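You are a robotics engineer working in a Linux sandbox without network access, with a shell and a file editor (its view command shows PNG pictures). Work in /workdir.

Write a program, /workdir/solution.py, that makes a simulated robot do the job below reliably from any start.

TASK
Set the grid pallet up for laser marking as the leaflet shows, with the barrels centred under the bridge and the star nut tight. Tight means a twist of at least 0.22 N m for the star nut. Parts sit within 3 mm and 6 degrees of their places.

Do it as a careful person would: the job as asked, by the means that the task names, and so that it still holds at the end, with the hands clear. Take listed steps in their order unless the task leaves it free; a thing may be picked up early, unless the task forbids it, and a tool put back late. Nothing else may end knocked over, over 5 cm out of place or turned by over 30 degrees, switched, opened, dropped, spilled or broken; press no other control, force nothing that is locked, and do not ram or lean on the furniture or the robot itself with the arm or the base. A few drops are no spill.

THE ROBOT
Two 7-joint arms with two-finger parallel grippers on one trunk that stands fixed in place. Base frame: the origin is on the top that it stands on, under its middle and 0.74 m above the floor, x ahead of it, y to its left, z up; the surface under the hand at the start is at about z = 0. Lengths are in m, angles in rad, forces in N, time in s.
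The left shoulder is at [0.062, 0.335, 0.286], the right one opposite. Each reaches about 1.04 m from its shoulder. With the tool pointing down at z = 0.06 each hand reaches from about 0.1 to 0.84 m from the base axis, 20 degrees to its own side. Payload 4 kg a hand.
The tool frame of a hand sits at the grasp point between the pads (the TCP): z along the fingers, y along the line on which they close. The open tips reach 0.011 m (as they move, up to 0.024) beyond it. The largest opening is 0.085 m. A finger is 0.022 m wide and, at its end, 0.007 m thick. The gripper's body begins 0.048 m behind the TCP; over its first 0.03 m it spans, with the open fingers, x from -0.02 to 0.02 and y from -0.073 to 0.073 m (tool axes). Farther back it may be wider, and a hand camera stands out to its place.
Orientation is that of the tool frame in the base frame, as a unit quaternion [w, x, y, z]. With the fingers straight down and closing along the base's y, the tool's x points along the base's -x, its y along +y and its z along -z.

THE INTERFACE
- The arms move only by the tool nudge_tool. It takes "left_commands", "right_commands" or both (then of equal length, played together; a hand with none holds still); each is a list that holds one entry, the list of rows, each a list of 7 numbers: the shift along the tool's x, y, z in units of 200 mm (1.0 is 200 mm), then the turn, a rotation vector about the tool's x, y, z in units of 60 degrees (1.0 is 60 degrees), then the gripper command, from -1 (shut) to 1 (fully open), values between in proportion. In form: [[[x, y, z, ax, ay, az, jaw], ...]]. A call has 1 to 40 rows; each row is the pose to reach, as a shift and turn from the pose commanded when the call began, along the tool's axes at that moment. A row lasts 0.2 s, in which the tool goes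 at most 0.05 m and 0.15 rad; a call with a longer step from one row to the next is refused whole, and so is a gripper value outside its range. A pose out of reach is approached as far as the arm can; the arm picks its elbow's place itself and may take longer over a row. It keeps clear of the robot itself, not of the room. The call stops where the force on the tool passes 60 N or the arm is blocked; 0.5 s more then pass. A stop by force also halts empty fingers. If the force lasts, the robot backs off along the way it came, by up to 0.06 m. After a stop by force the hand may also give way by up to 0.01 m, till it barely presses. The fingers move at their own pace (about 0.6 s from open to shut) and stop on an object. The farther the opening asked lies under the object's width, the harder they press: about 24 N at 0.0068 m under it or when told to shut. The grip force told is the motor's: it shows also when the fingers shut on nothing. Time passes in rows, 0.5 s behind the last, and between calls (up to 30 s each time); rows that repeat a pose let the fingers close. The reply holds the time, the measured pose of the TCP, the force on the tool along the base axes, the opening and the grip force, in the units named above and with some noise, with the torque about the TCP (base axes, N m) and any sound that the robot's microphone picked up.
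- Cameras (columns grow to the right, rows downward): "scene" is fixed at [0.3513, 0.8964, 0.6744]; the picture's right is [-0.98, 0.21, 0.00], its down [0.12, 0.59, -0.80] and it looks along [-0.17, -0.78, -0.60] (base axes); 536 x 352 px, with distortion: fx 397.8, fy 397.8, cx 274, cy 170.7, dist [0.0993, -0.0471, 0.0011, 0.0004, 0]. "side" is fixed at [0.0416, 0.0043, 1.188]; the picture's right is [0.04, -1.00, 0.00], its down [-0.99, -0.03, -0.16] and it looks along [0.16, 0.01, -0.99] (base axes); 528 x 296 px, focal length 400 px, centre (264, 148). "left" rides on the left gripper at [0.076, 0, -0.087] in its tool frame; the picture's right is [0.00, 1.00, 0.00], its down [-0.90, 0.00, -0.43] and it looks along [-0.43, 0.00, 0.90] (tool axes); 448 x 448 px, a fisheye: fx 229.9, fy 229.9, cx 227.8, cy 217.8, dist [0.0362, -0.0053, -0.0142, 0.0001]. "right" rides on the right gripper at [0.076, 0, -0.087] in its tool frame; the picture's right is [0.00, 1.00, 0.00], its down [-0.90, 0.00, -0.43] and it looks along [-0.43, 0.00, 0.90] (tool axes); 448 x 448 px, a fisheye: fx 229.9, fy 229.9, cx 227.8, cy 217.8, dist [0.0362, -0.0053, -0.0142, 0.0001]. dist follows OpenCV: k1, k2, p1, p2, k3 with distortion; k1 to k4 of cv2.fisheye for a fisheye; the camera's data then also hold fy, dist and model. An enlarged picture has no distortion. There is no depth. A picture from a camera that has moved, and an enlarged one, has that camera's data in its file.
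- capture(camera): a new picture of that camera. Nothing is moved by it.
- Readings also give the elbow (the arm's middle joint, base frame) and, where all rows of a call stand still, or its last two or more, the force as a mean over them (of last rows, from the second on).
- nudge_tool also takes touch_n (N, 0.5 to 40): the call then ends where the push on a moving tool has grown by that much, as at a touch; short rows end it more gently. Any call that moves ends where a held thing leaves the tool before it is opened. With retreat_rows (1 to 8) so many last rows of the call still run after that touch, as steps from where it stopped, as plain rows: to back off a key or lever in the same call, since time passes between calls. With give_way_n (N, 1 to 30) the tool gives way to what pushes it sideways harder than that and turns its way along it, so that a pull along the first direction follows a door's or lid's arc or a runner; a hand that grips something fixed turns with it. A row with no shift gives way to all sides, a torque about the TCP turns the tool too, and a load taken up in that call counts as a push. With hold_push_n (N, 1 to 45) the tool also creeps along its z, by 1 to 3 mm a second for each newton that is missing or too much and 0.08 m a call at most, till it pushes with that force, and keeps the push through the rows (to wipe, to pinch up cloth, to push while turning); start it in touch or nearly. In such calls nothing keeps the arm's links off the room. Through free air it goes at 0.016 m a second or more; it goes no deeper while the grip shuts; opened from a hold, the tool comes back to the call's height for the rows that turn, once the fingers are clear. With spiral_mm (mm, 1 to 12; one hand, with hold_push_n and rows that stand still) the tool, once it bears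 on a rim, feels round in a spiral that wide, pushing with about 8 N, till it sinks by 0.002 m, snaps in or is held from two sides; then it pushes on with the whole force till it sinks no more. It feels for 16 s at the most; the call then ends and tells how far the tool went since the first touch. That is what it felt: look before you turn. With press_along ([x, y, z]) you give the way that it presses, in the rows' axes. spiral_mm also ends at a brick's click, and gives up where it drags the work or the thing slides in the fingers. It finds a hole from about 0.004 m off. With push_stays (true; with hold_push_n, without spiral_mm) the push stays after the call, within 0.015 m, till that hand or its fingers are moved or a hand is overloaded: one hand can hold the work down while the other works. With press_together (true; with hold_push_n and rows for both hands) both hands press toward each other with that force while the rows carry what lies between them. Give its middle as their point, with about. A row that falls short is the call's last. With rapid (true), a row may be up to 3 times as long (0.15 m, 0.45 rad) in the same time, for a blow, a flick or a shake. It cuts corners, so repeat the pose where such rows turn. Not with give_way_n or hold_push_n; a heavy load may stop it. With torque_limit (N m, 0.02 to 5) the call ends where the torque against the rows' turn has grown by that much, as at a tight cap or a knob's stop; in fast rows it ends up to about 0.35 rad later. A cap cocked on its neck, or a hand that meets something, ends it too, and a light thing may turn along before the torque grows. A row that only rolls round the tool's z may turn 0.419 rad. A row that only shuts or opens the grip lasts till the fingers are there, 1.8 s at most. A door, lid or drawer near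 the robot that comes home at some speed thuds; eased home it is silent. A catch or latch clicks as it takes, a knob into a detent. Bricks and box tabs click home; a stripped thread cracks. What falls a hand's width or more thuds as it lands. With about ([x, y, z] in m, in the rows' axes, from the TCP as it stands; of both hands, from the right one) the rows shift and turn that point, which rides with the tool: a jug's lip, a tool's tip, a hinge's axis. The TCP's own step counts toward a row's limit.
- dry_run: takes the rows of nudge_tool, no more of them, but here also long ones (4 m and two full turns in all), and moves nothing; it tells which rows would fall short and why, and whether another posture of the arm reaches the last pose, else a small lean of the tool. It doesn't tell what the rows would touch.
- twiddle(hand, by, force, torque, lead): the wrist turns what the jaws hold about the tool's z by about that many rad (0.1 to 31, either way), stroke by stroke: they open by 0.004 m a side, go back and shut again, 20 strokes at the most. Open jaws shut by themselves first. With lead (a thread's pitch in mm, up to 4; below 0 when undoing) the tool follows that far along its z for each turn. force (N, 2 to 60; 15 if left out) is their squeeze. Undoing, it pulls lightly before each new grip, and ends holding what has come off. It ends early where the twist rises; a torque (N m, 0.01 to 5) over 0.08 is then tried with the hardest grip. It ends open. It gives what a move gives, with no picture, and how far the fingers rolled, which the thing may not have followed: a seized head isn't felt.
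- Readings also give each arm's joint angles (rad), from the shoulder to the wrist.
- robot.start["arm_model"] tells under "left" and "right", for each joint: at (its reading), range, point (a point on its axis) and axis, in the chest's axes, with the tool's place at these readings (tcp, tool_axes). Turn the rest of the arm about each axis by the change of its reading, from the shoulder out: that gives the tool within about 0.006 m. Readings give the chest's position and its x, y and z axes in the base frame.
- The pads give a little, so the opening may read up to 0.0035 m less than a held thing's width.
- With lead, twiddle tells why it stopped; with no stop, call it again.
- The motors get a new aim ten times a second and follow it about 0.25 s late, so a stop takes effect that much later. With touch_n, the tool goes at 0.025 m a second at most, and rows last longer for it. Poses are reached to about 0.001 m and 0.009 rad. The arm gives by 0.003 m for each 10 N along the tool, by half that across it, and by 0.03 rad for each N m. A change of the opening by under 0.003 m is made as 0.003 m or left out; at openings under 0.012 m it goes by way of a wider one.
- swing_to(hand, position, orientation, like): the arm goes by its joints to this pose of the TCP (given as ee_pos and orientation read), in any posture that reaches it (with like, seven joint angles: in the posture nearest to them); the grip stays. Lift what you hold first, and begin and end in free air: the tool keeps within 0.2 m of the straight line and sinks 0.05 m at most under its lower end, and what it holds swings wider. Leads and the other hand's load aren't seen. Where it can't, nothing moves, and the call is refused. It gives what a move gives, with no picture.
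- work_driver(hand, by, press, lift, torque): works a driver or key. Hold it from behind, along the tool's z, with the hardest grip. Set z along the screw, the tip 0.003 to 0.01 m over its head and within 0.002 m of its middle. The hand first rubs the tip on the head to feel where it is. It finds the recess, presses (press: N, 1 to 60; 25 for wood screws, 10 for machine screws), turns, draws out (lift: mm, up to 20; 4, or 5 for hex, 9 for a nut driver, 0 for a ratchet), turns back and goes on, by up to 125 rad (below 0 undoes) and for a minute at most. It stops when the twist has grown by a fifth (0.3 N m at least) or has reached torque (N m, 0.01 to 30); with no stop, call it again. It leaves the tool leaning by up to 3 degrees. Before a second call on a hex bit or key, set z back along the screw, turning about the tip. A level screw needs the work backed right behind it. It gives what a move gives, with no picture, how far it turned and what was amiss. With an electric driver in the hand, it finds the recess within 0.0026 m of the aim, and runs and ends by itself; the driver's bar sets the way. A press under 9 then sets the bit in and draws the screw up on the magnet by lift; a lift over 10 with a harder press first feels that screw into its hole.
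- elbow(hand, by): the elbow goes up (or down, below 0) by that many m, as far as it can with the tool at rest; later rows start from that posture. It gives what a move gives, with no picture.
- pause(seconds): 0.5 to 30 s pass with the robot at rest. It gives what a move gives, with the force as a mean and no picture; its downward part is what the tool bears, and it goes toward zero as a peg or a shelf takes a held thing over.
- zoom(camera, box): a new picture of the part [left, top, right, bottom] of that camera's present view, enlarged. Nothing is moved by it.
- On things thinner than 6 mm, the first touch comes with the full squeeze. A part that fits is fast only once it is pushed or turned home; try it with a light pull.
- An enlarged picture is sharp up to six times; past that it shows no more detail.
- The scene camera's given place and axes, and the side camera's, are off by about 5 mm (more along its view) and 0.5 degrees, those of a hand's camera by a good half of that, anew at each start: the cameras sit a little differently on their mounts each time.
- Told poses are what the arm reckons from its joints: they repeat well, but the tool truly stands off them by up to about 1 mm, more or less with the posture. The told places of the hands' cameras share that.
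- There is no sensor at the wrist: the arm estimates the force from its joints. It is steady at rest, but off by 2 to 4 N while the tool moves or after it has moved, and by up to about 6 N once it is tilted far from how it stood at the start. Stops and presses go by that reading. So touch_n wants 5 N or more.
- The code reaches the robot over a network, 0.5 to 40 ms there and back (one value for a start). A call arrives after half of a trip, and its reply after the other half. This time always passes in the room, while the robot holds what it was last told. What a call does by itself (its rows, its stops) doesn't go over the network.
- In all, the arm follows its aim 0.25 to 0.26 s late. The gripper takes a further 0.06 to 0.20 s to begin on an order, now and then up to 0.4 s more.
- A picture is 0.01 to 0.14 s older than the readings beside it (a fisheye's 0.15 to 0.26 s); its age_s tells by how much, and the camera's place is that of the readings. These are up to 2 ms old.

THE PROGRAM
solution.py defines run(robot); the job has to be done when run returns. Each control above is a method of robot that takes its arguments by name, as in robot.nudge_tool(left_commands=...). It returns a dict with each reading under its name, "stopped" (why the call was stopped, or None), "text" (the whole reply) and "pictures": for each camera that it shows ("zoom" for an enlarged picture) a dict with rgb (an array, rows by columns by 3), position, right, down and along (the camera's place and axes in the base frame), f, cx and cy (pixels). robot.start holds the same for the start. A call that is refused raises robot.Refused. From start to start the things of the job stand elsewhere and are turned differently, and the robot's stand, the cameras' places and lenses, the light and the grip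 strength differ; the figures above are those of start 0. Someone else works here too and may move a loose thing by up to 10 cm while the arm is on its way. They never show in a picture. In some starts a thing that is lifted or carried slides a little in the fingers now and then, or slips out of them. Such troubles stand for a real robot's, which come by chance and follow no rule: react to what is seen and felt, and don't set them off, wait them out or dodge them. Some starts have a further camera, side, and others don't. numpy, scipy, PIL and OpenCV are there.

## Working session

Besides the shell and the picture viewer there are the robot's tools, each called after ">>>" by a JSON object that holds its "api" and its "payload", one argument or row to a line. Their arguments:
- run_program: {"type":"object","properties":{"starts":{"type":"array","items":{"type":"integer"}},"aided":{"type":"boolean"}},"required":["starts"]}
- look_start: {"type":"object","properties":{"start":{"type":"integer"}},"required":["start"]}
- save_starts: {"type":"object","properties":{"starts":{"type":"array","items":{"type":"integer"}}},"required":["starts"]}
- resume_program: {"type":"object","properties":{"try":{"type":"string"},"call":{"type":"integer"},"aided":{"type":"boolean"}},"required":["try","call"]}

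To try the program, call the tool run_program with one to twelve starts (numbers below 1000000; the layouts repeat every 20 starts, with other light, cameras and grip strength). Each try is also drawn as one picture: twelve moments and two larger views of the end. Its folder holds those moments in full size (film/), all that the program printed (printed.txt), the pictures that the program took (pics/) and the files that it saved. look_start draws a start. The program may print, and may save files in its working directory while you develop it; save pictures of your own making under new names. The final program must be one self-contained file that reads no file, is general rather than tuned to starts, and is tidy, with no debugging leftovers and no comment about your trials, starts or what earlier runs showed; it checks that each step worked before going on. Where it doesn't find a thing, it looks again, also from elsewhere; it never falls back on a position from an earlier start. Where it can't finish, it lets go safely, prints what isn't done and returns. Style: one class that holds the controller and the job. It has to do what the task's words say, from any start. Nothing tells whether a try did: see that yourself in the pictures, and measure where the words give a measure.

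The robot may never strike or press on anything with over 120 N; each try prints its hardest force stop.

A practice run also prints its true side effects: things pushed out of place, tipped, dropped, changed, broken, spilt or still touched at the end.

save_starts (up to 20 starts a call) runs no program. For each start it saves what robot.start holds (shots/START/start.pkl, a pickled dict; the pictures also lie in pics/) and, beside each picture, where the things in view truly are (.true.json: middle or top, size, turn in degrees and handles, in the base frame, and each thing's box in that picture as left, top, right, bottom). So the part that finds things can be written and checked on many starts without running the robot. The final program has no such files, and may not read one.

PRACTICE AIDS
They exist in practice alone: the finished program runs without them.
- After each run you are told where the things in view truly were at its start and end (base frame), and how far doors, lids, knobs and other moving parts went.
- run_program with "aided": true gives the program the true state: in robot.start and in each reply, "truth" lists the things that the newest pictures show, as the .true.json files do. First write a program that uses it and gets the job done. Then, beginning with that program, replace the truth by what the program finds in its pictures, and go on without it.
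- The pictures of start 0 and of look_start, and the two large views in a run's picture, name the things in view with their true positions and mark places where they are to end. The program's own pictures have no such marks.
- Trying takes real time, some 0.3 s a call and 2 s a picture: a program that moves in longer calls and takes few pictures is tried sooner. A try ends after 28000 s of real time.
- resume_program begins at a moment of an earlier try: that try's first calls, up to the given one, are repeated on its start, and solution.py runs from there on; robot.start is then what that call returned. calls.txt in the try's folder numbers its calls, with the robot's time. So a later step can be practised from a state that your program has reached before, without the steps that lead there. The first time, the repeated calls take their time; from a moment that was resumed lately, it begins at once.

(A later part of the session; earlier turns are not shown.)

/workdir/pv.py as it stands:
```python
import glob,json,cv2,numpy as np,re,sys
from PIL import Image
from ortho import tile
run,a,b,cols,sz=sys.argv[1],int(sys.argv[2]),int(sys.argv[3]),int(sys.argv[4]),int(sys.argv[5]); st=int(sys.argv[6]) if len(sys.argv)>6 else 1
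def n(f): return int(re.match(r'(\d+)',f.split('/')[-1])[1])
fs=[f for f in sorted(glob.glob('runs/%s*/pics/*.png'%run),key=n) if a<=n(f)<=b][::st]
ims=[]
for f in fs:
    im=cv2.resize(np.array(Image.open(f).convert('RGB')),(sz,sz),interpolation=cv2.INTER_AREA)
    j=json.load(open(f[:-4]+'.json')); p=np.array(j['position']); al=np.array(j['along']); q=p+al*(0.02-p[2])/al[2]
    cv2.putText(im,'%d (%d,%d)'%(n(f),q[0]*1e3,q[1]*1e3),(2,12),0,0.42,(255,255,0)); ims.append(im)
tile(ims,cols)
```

>>> {"api": "run_program", "payload": {
  "starts": [312,313,314,315,316,317,318,319,320,321,322,323]
}}

```text
start 312: the program ran to its end; ended at 941 s after 449 calls; force stops 0; side effects: none; picture: runs/055_start312/film.png
truly, at the start (base frame, m): locating pin middle [0.368, 0.249, 0.015], turned 99.0 degrees; locating pin middle [0.422, 0.042, 0.015], turned -127.0 degrees; locating pin middle [0.19, 0.293, 0.015], turned 22.0 degrees; locating pin middle [0.452, 0.18, 0.015], turned 106.0 degrees; sensor barrel middle [0.29, -0.447, 0.018], turned -90.0 degrees; sensor barrel middle [0.29, -0.499, 0.018], turned -90.0 degrees; plate nest middle [0.1, 0.12, 0.013], turned -27.0 degrees; vee block middle [0.406, 0.087, 0.014], turned -179.0 degrees; blank tag middle [0.29, -0.353, 0.016], turned -90.0 degrees; clamp bridge middle [0.382, -0.301, 0.01], turned 68.0 degrees; star nut middle [0.18, -0.385, 0.013], turned 5.0 degrees; leaflet middle [0.613, -0.121, 0.133], turned -92.0 degrees
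truly, at the end (base frame, m): locating pin middle [0.39, -0.08, 0.023], turned -161.0 degrees; locating pin middle [0.39, -0.2, 0.023], turned -161.0 degrees; locating pin middle [0.31, -0.04, 0.023], turned -178.0 degrees; locating pin middle [0.31, -0.12, 0.023], turned -17.0 degrees; sensor barrel middle [0.39, -0.11, 0.052], turned -90.0 degrees; sensor barrel middle [0.39, -0.17, 0.052], turned -90.0 degrees; plate nest middle [0.31, -0.08, 0.033], turned -90.0 degrees; vee block middle [0.39, -0.14, 0.034], turned -90.0 degrees; blank tag middle [0.31, -0.081, 0.044], turned -90.0 degrees; clamp bridge middle [0.39, -0.139, 0.061], turned 90.0 degrees; star nut middle [0.39, -0.14, 0.083], turned 43.0 degrees

start 313: the program ran to its end; ended at 792 s after 376 calls; force stops 0; side effects: none; picture: runs/055_start313/film.png
truly, at the start (base frame, m): locating pin middle [0.215, 0.056, 0.015], turned 77.0 degrees; locating pin middle [0.391, 0.188, 0.015], turned -19.0 degrees; locating pin middle [0.192, 0.26, 0.015], turned -96.0 degrees; locating pin middle [0.225, 0.164, 0.015], turned -63.0 degrees; sensor barrel middle [0.29, -0.297, 0.018], turned -90.0 degrees; sensor barrel middle [0.29, -0.349, 0.018], turned -90.0 degrees; plate nest middle [0.363, 0.405, 0.013], turned -143.0 degrees; vee block middle [0.493, 0.377, 0.014], turned -75.0 degrees; blank tag middle [0.29, -0.203, 0.016], turned -90.0 degrees; clamp bridge middle [0.393, -0.358, 0.01], turned -77.0 degrees; star nut middle [0.072, -0.109, 0.013], turned 38.0 degrees; leaflet middle [0.572, -0.076, 0.133], turned -90.0 degrees
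truly, at the end (base frame, m): locating pin middle [0.39, 0.07, 0.023], turned 177.0 degrees; locating pin middle [0.31, 0.11, 0.023], turned -31.0 degrees; locating pin middle [0.31, 0.03, 0.023], turned -82.0 degrees; sensor barrel middle [0.39, 0.039, 0.052], turned -90.0 degrees; sensor barrel middle [0.39, -0.021, 0.052], turned -90.0 degrees; plate nest middle [0.31, 0.07, 0.033], turned -90.0 degrees; vee block middle [0.389, 0.009, 0.034], turned 90.0 degrees; blank tag middle [0.311, 0.069, 0.044], turned -90.0 degrees; clamp bridge middle [0.39, 0.01, 0.061], turned 90.0 degrees; star nut middle [0.39, 0.01, 0.083], turned -132.0 degrees

start 314: the program ran to its end; ended at 815 s after 365 calls; force stops 0; side effects: none; picture: runs/055_start314/film.png
truly, at the start (base frame, m): locating pin middle [0.305, 0.121, 0.015], turned 77.0 degrees; locating pin middle [0.183, -0.17, 0.015], turned -94.0 degrees; locating pin middle [0.261, -0.097, 0.015], turned 159.0 degrees; locating pin middle [0.221, 0.113, 0.015], turned 149.0 degrees; sensor barrel middle [0.29, -0.447, 0.018], turned -90.0 degrees; sensor barrel middle [0.29, -0.499, 0.018], turned -90.0 degrees; plate nest middle [0.076, 0.145, 0.013], turned 59.0 degrees; vee block middle [0.457, 0.127, 0.014], turned 102.0 degrees; blank tag middle [0.291, -0.36, 0.016], turned -86.0 degrees; clamp bridge middle [0.16, -0.406, 0.01], turned 113.0 degrees; star nut middle [0.364, -0.293, 0.013], turned -108.0 degrees; leaflet middle [0.575, -0.263, 0.133], turned -88.0 degrees
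truly, at the end (base frame, m): locating pin middle [0.31, -0.04, 0.023], turned 125.0 degrees; locating pin middle [0.39, -0.2, 0.023], turned 161.0 degrees; sensor barrel middle [0.39, -0.11, 0.052], turned -90.0 degrees; sensor barrel middle [0.389, -0.17, 0.052], turned -90.0 degrees; plate nest middle [0.31, -0.08, 0.033], turned 90.0 degrees; vee block middle [0.39, -0.14, 0.034], turned 90.0 degrees; blank tag middle [0.31, -0.081, 0.044], turned -90.0 degrees; clamp bridge middle [0.39, -0.14, 0.061], turned -90.0 degrees; star nut middle [0.39, -0.14, 0.083], turned 47.0 degrees

start 315: the program ran to its end; ended at 809 s after 387 calls; force stops 0; side effects: none; picture: runs/055_start315/film.png
truly, at the start (base frame, m): locating pin middle [0.137, 0.188, 0.015], turned -6.0 degrees; locating pin middle [0.109, 0.079, 0.015], turned 105.0 degrees; locating pin middle [0.096, 0.134, 0.015], turned -130.0 degrees; locating pin middle [0.28, 0.466, 0.015], turned 134.0 degrees; sensor barrel middle [0.24, -0.297, 0.018], turned -90.0 degrees; sensor barrel middle [0.24, -0.349, 0.018], turned -90.0 degrees; plate nest middle [0.37, 0.447, 0.013], turned 80.0 degrees; vee block middle [0.403, 0.313, 0.014], turned -12.0 degrees; blank tag middle [0.24, -0.203, 0.016], turned -90.0 degrees; clamp bridge middle [0.43, -0.306, 0.01], turned 171.0 degrees; star nut middle [0.153, 0.029, 0.013], turned -111.0 degrees; leaflet middle [0.565, -0.014, 0.133], turned -91.0 degrees
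truly, at the end (base frame, m): locating pin middle [0.26, 0.11, 0.023], turned 6.0 degrees; locating pin middle [0.34, 0.07, 0.023], turned 141.0 degrees; locating pin middle [0.26, 0.03, 0.023], turned -11.0 degrees; locating pin middle [0.34, -0.05, 0.023], turned 34.0 degrees; sensor barrel middle [0.34, 0.039, 0.052], turned -90.0 degrees; sensor barrel middle [0.34, -0.021, 0.052], turned 90.0 degrees; plate nest middle [0.26, 0.07, 0.033], turned 90.0 degrees; vee block middle [0.341, 0.009, 0.034], turned -90.0 degrees; blank tag middle [0.26, 0.07, 0.044], turned -90.0 degrees; clamp bridge middle [0.341, 0.01, 0.061], turned -90.0 degrees; star nut middle [0.34, 0.01, 0.083], turned 111.0 degrees

start 316: the program ran to its end; ended at 761 s after 366 calls; force stops 0; side effects: none; picture: runs/055_start316/film.png
truly, at the start (base frame, m): locating pin middle [0.271, 0.218, 0.015], turned -58.0 degrees; locating pin middle [0.192, 0.342, 0.015], turned 131.0 degrees; locating pin middle [0.243, 0.054, 0.015], turned -96.0 degrees; locating pin middle [0.155, 0.119, 0.015], turned 41.0 degrees; sensor barrel middle [0.29, -0.297, 0.018], turned -90.0 degrees; sensor barrel middle [0.29, -0.349, 0.018], turned -90.0 degrees; plate nest middle [0.406, 0.352, 0.013], turned -141.0 degrees; vee block middle [0.574, 0.342, 0.014], turned -70.0 degrees; blank tag middle [0.285, -0.204, 0.016], turned -89.0 degrees; clamp bridge middle [0.418, -0.29, 0.01], turned -148.0 degrees; star nut middle [0.409, -0.104, 0.013], turned -12.0 degrees; leaflet middle [0.614, 0.02, 0.133], turned -90.0 degrees
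truly, at the end (base frame, m): locating pin middle [0.31, 0.11, 0.023], turned 165.0 degrees; locating pin middle [0.31, 0.03, 0.023], turned -85.0 degrees; locating pin middle [0.39, 0.07, 0.023], turned 142.0 degrees; sensor barrel middle [0.39, 0.04, 0.052], turned 90.0 degrees; sensor barrel middle [0.391, -0.02, 0.052], turned -90.0 degrees; plate nest middle [0.31, 0.07, 0.033], turned -90.0 degrees; vee block middle [0.39, 0.01, 0.034], turned 90.0 degrees; blank tag middle [0.31, 0.07, 0.044], turned -90.0 degrees; clamp bridge middle [0.389, 0.011, 0.061], turned -90.0 degrees; star nut middle [0.39, 0.01, 0.083], turned 164.0 degrees

start 317: the program ran to its end; ended at 769 s after 356 calls; force stops 0; side effects: none; picture: runs/055_start317/film.png
truly, at the start (base frame, m): locating pin middle [0.511, 0.288, 0.015], turned -87.0 degrees; locating pin middle [0.202, 0.245, 0.015], turned 68.0 degrees; locating pin middle [0.352, 0.428, 0.015], turned 173.0 degrees; locating pin middle [0.481, 0.339, 0.015], turned 169.0 degrees; sensor barrel middle [0.29, -0.347, 0.018], turned -90.0 degrees; sensor barrel middle [0.29, -0.399, 0.018], turned -90.0 degrees; plate nest middle [0.37, 0.246, 0.013], turned -94.0 degrees; vee block middle [0.157, 0.131, 0.014], turned 12.0 degrees; blank tag middle [0.29, -0.253, 0.016], turned -90.0 degrees; clamp bridge middle [0.22, -0.095, 0.01], turned -71.0 degrees; star nut middle [0.511, -0.308, 0.013], turned -33.0 degrees; leaflet middle [0.587, -0.014, 0.133], turned -92.0 degrees
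truly, at the end (base frame, m): locating pin middle [0.31, -0.02, 0.023], turned 172.0 degrees; locating pin middle [0.39, -0.1, 0.023], turned 169.0 degrees; locating pin middle [0.39, 0.02, 0.023], turned 117.0 degrees; locating pin middle [0.31, 0.06, 0.023], turned -179.0 degrees; sensor barrel middle [0.39, -0.01, 0.052], turned -90.0 degrees; sensor barrel middle [0.39, -0.07, 0.052], turned -90.0 degrees; plate nest middle [0.31, 0.02, 0.033], turned -90.0 degrees; vee block middle [0.389, -0.04, 0.034], turned 90.0 degrees; blank tag middle [0.311, 0.02, 0.044], turned -90.0 degrees; clamp bridge middle [0.39, -0.041, 0.061], turned -90.0 degrees; star nut middle [0.39, -0.04, 0.083], turned -12.0 degrees

start 318: the program ran to its end; ended at 783 s after 367 calls; force stops 0; side effects: none; picture: runs/055_start318/film.png
truly, at the start (base frame, m): locating pin middle [0.215, 0.116, 0.015], turned 6.0 degrees; locating pin middle [0.256, 0.403, 0.015], turned 97.0 degrees; locating pin middle [0.323, 0.382, 0.015], turned 64.0 degrees; locating pin middle [0.475, -0.037, 0.015], turned -123.0 degrees; sensor barrel middle [0.29, -0.347, 0.018], turned -90.0 degrees; sensor barrel middle [0.29, -0.399, 0.018], turned -90.0 degrees; plate nest middle [0.345, 0.248, 0.013], turned 116.0 degrees; vee block middle [0.475, 0.298, 0.014], turned 74.0 degrees; blank tag middle [0.29, -0.253, 0.016], turned -90.0 degrees; clamp bridge middle [0.24, -0.025, 0.01], turned -111.0 degrees; star nut middle [0.205, -0.156, 0.013], turned 83.0 degrees; leaflet middle [0.622, -0.013, 0.133], turned -90.0 degrees
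truly, at the end (base frame, m): locating pin middle [0.39, -0.1, 0.023], turned 107.0 degrees; locating pin middle [0.31, -0.02, 0.023], turned -4.0 degrees; locating pin middle [0.39, 0.02, 0.023], turned 8.0 degrees; sensor barrel middle [0.391, -0.01, 0.052], turned -90.0 degrees; sensor barrel middle [0.389, -0.07, 0.052], turned -90.0 degrees; plate nest middle [0.31, 0.02, 0.033], turned -90.0 degrees; vee block middle [0.39, -0.04, 0.034], turned -90.0 degrees; blank tag middle [0.31, 0.019, 0.044], turned -90.0 degrees; clamp bridge middle [0.39, -0.041, 0.061], turned 90.0 degrees; star nut middle [0.39, -0.04, 0.083], turned -10.0 degrees

start 319: the program ran to its end; ended at 790 s after 379 calls; force stops 0; side effects: none; picture: runs/055_start319/film.png
truly, at the start (base frame, m): locating pin middle [0.345, 0.147, 0.015], turned 77.0 degrees; locating pin middle [0.166, 0.042, 0.015], turned -143.0 degrees; locating pin middle [0.315, 0.299, 0.015], turned -94.0 degrees; locating pin middle [0.127, 0.176, 0.015], turned 60.0 degrees; sensor barrel middle [0.29, -0.397, 0.018], turned -90.0 degrees; sensor barrel middle [0.29, -0.449, 0.018], turned -90.0 degrees; plate nest middle [0.173, -0.087, 0.013], turned 159.0 degrees; vee block middle [0.486, 0.317, 0.014], turned -1.0 degrees; blank tag middle [0.29, -0.303, 0.016], turned -90.0 degrees; clamp bridge middle [0.427, -0.252, 0.01], turned -34.0 degrees; star nut middle [0.205, -0.308, 0.013], turned 27.0 degrees; leaflet middle [0.611, -0.145, 0.133], turned -92.0 degrees
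truly, at the end (base frame, m): locating pin middle [0.31, 0.01, 0.023], turned 88.0 degrees; locating pin middle [0.39, -0.15, 0.023], turned -131.0 degrees; locating pin middle [0.39, -0.03, 0.023], turned 7.0 degrees; locating pin middle [0.31, -0.07, 0.023], turned 56.0 degrees; sensor barrel middle [0.39, -0.06, 0.052], turned -90.0 degrees; sensor barrel middle [0.39, -0.12, 0.052], turned -90.0 degrees; plate nest middle [0.311, -0.03, 0.033], turned 90.0 degrees; vee block middle [0.39, -0.09, 0.034], turned -90.0 degrees; blank tag middle [0.311, -0.03, 0.044], turned -90.0 degrees; clamp bridge middle [0.39, -0.091, 0.061], turned 90.0 degrees; star nut middle [0.39, -0.09, 0.083], turned 169.0 degrees

start 320: the program ran to its end; ended at 915 s after 423 calls; force stops 0; side effects: none; picture: runs/055_start320/film.png
truly, at the start (base frame, m): locating pin middle [0.221, 0.047, 0.015], turned -160.0 degrees; locating pin middle [0.436, 0.275, 0.015], turned 73.0 degrees; locating pin middle [0.163, 0.281, 0.015], turned 158.0 degrees; locating pin middle [0.208, 0.235, 0.015], turned 168.0 degrees; sensor barrel middle [0.29, -0.347, 0.018], turned -90.0 degrees; sensor barrel middle [0.29, -0.399, 0.018], turned -90.0 degrees; plate nest middle [0.236, 0.137, 0.013], turned -140.0 degrees; vee block middle [0.378, 0.402, 0.014], turned -146.0 degrees; blank tag middle [0.293, -0.259, 0.016], turned -87.0 degrees; clamp bridge middle [0.457, -0.39, 0.01], turned -16.0 degrees; star nut middle [0.146, -0.192, 0.013], turned 39.0 degrees; leaflet middle [0.608, -0.025, 0.133], turned -92.0 degrees
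truly, at the end (base frame, m): locating pin middle [0.39, 0.02, 0.023], turned -56.0 degrees; locating pin middle [0.31, 0.06, 0.023], turned -28.0 degrees; locating pin middle [0.39, -0.1, 0.023], turned -169.0 degrees; locating pin middle [0.31, -0.02, 0.023], turned 179.0 degrees; sensor barrel middle [0.39, -0.01, 0.052], turned -90.0 degrees; sensor barrel middle [0.39, -0.07, 0.052], turned -90.0 degrees; plate nest middle [0.31, 0.02, 0.033], turned -90.0 degrees; vee block middle [0.389, -0.04, 0.034], turned 90.0 degrees; blank tag middle [0.31, 0.02, 0.044], turned -90.0 degrees; clamp bridge middle [0.389, -0.039, 0.062], turned 90.0 degrees; star nut middle [0.39, -0.04, 0.084], turned -115.0 degrees

start 321: the program ran to its end; ended at 755 s after 346 calls; force stops 0; side effects: none; picture: runs/055_start321/film.png
truly, at the start (base frame, m): locating pin middle [0.206, 0.264, 0.015], turned -1.0 degrees; locating pin middle [0.143, 0.051, 0.015], turned -96.0 degrees; locating pin middle [0.235, 0.11, 0.015], turned -45.0 degrees; locating pin middle [0.344, 0.23, 0.015], turned -105.0 degrees; sensor barrel middle [0.29, -0.347, 0.018], turned -90.0 degrees; sensor barrel middle [0.29, -0.399, 0.018], turned -90.0 degrees; plate nest middle [0.4, 0.477, 0.013], turned 84.0 degrees; vee block middle [0.478, 0.333, 0.014], turned 25.0 degrees; blank tag middle [0.29, -0.253, 0.016], turned -90.0 degrees; clamp bridge middle [0.21, -0.1, 0.01], turned -99.0 degrees; star nut middle [0.515, -0.38, 0.013], turned 163.0 degrees; leaflet middle [0.606, 0.023, 0.133], turned -84.0 degrees
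truly, at the end (base frame, m): locating pin middle [0.31, 0.06, 0.023], turned 11.0 degrees; locating pin middle [0.39, 0.02, 0.023], turned -16.0 degrees; locating pin middle [0.39, -0.1, 0.023], turned -56.0 degrees; locating pin middle [0.31, -0.02, 0.023], turned -94.0 degrees; sensor barrel middle [0.39, -0.01, 0.052], turned -90.0 degrees; sensor barrel middle [0.39, -0.07, 0.052], turned -90.0 degrees; plate nest middle [0.31, 0.02, 0.033], turned 90.0 degrees; vee block middle [0.39, -0.04, 0.034], turned -90.0 degrees; blank tag middle [0.31, 0.02, 0.044], turned -90.0 degrees; clamp bridge middle [0.391, -0.041, 0.061], turned -90.0 degrees; star nut middle [0.39, -0.04, 0.083], turned 168.0 degrees

start 322: the program ran to its end; ended at 773 s after 362 calls; force stops 0; side effects: none; picture: runs/055_start322/film.png
truly, at the start (base frame, m): locating pin middle [0.259, 0.314, 0.015], turned 152.0 degrees; locating pin middle [0.158, 0.28, 0.015], turned -84.0 degrees; locating pin middle [0.1, 0.041, 0.015], turned 85.0 degrees; locating pin middle [0.423, 0.021, 0.015], turned -77.0 degrees; sensor barrel middle [0.24, -0.397, 0.018], turned -90.0 degrees; sensor barrel middle [0.24, -0.449, 0.018], turned -90.0 degrees; plate nest middle [0.354, 0.176, 0.013], turned -64.0 degrees; vee block middle [0.485, 0.318, 0.014], turned -168.0 degrees; blank tag middle [0.235, -0.313, 0.016], turned -91.0 degrees; clamp bridge middle [0.354, -0.513, 0.01], turned -48.0 degrees; star nut middle [0.257, -0.567, 0.013], turned 76.0 degrees; leaflet middle [0.562, -0.078, 0.133], turned -92.0 degrees
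truly, at the end (base frame, m): locating pin middle [0.26, -0.07, 0.023], turned -51.0 degrees; locating pin middle [0.34, -0.03, 0.023], turned 121.0 degrees; sensor barrel middle [0.34, -0.06, 0.052], turned -89.0 degrees; sensor barrel middle [0.34, -0.12, 0.052], turned -89.0 degrees; plate nest middle [0.26, -0.031, 0.033], turned 90.0 degrees; vee block middle [0.34, -0.09, 0.034], turned 91.0 degrees; blank tag middle [0.26, -0.031, 0.044], turned -90.0 degrees; clamp bridge middle [0.34, -0.089, 0.062], turned 90.0 degrees; star nut middle [0.34, -0.09, 0.084], turned -53.0 degrees

start 323: the program ran to its end; ended at 772 s after 348 calls; force stops 0; side effects: none; picture: runs/055_start323/film.png
truly, at the start (base frame, m): locating pin middle [0.383, 0.249, 0.015], turned -160.0 degrees; locating pin middle [0.119, 0.452, 0.015], turned -119.0 degrees; locating pin middle [0.307, 0.509, 0.015], turned -27.0 degrees; locating pin middle [0.259, 0.319, 0.015], turned 68.0 degrees; sensor barrel middle [0.24, -0.297, 0.018], turned -90.0 degrees; sensor barrel middle [0.24, -0.349, 0.018], turned -90.0 degrees; plate nest middle [0.501, 0.417, 0.013], turned 51.0 degrees; vee block middle [0.009, 0.179, 0.014], turned 130.0 degrees; blank tag middle [0.243, -0.203, 0.016], turned -93.0 degrees; clamp bridge middle [0.463, -0.279, 0.01], turned -66.0 degrees; star nut middle [0.397, -0.184, 0.013], turned -143.0 degrees; leaflet middle [0.547, 0.018, 0.133], turned -87.0 degrees
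truly, at the end (base frame, m): locating pin middle [0.34, -0.05, 0.023], turned -171.0 degrees; locating pin middle [0.26, 0.11, 0.023], turned 117.0 degrees; locating pin middle [0.26, 0.03, 0.023], turned -150.0 degrees; sensor barrel middle [0.34, 0.041, 0.052], turned -90.0 degrees; sensor barrel middle [0.34, -0.019, 0.052], turned -90.0 degrees; plate nest middle [0.26, 0.069, 0.033], turned -90.0 degrees; vee block middle [0.339, 0.011, 0.034], turned -90.0 degrees; blank tag middle [0.26, 0.069, 0.044], turned -90.0 degrees; clamp bridge middle [0.34, 0.01, 0.061], turned 90.0 degrees; star nut middle [0.34, 0.01, 0.083], turned 105.0 degrees
```

```bash
cd /workdir && cmp solution.py final_b.py && echo same; for d in runs/055_*; do echo "$d printed=$(wc -c < $d/printed.txt) captures=$(grep -c capture $d/calls.txt) twiddle=$(grep -c twiddle $d/calls.txt) wide: $(ls $d/pics | grep -E '_(left|right).png' | awk -F_ '$1>40{printf "%s ",$1}')"; done
```

```text
same
runs/055_start312 printed=0 captures=11 twiddle=3 wide: 186 189 193 
runs/055_start313 printed=0 captures=8 twiddle=3 wide: 
runs/055_start314 printed=0 captures=11 twiddle=3 wide: 358 361 364 
runs/055_start315 printed=0 captures=8 twiddle=3 wide: 
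runs/055_start316 printed=0 captures=8 twiddle=3 wide: 
runs/055_start317 printed=0 captures=8 twiddle=3 wide: 
runs/055_start318 printed=0 captures=8 twiddle=3 wide: 
runs/055_start319 printed=0 captures=8 twiddle=3 wide: 
runs/055_start320 printed=0 captures=11 twiddle=3 wide: 379 382 386 
runs/055_start321 printed=0 captures=8 twiddle=3 wide: 
runs/055_start322 printed=0 captures=8 twiddle=3 wide: 
runs/055_start323 printed=0 captures=8 twiddle=3 wide: 
```

View /workdir/runs/055_start312/film.png

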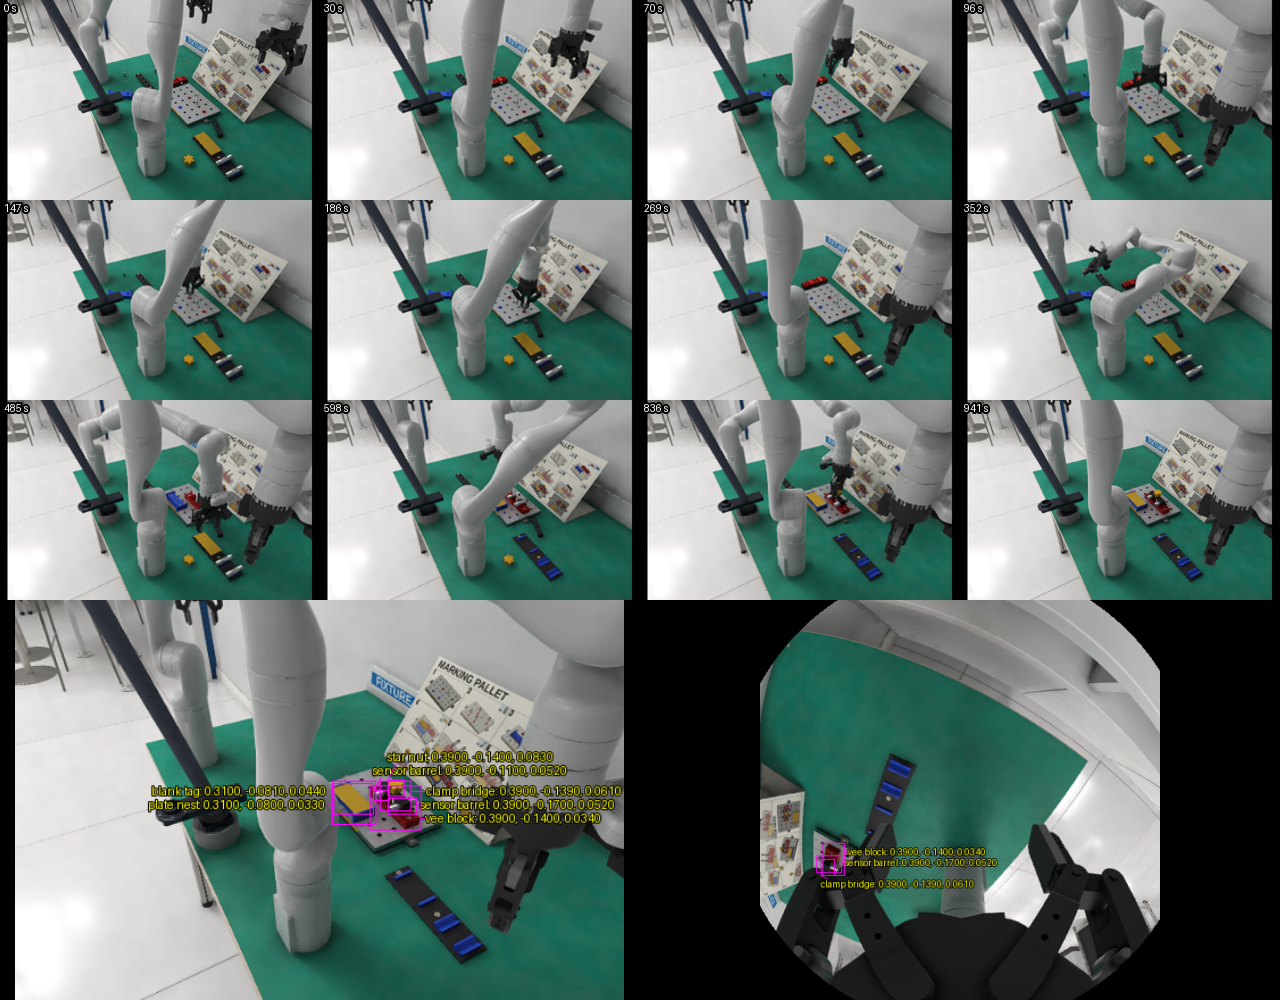

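```bash
cd /workdir && python3 pv.py 055_start312 165 225 6 260 && cp m.png m312.png; python3 pv.py 055_start314 335 385 6 260 && cp m.png m314.png; python3 pv.py 055_start320 355 420 6 260 && cp m.png m320.png
```

```text
(no output)
```

View /workdir/m312.png

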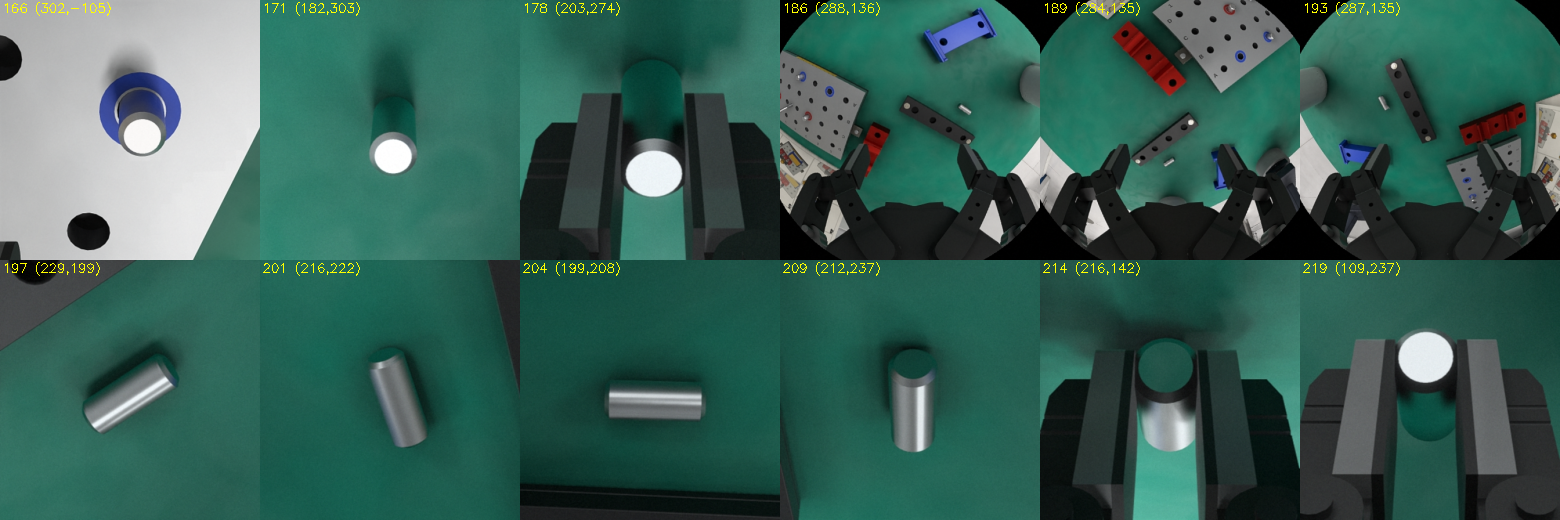

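View /workdir/m314.png

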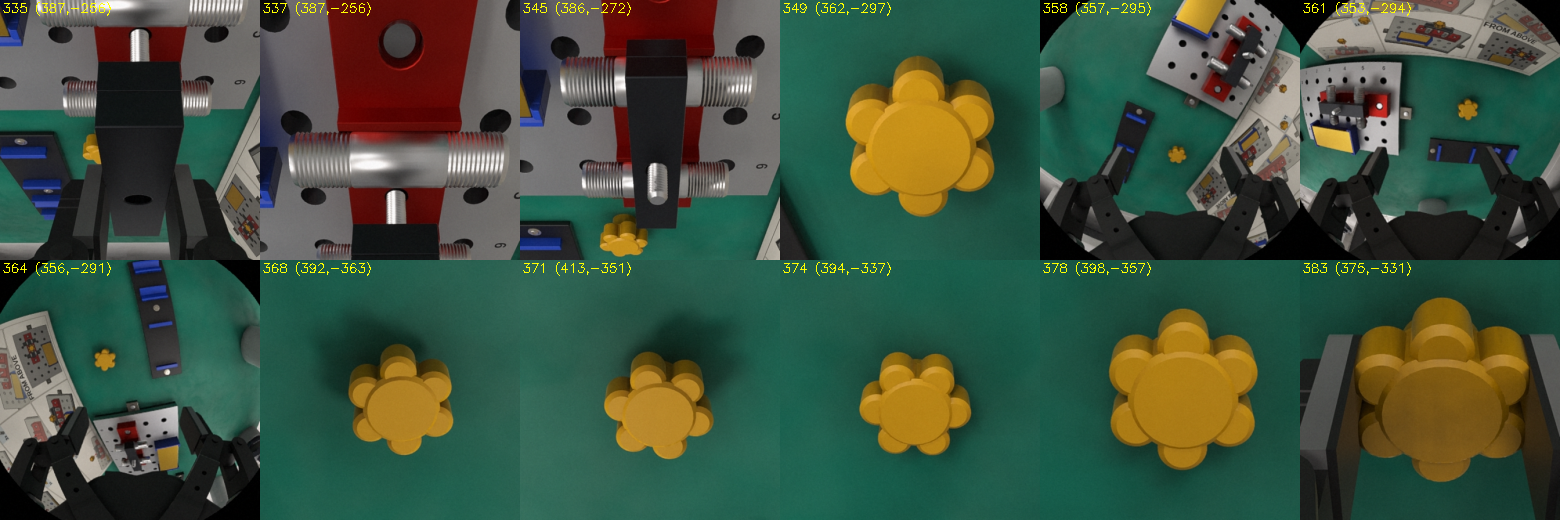

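View /workdir/m320.png

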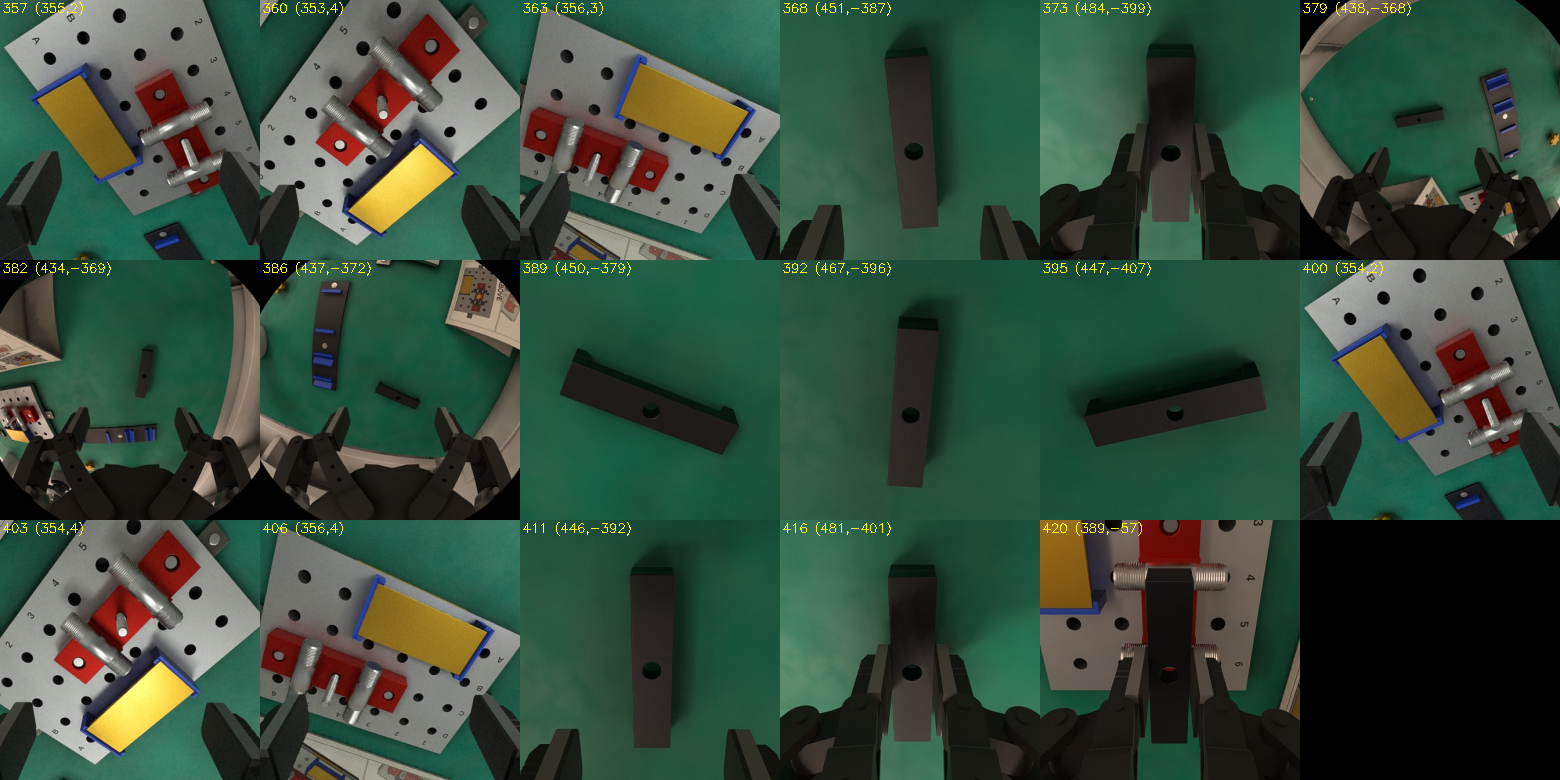

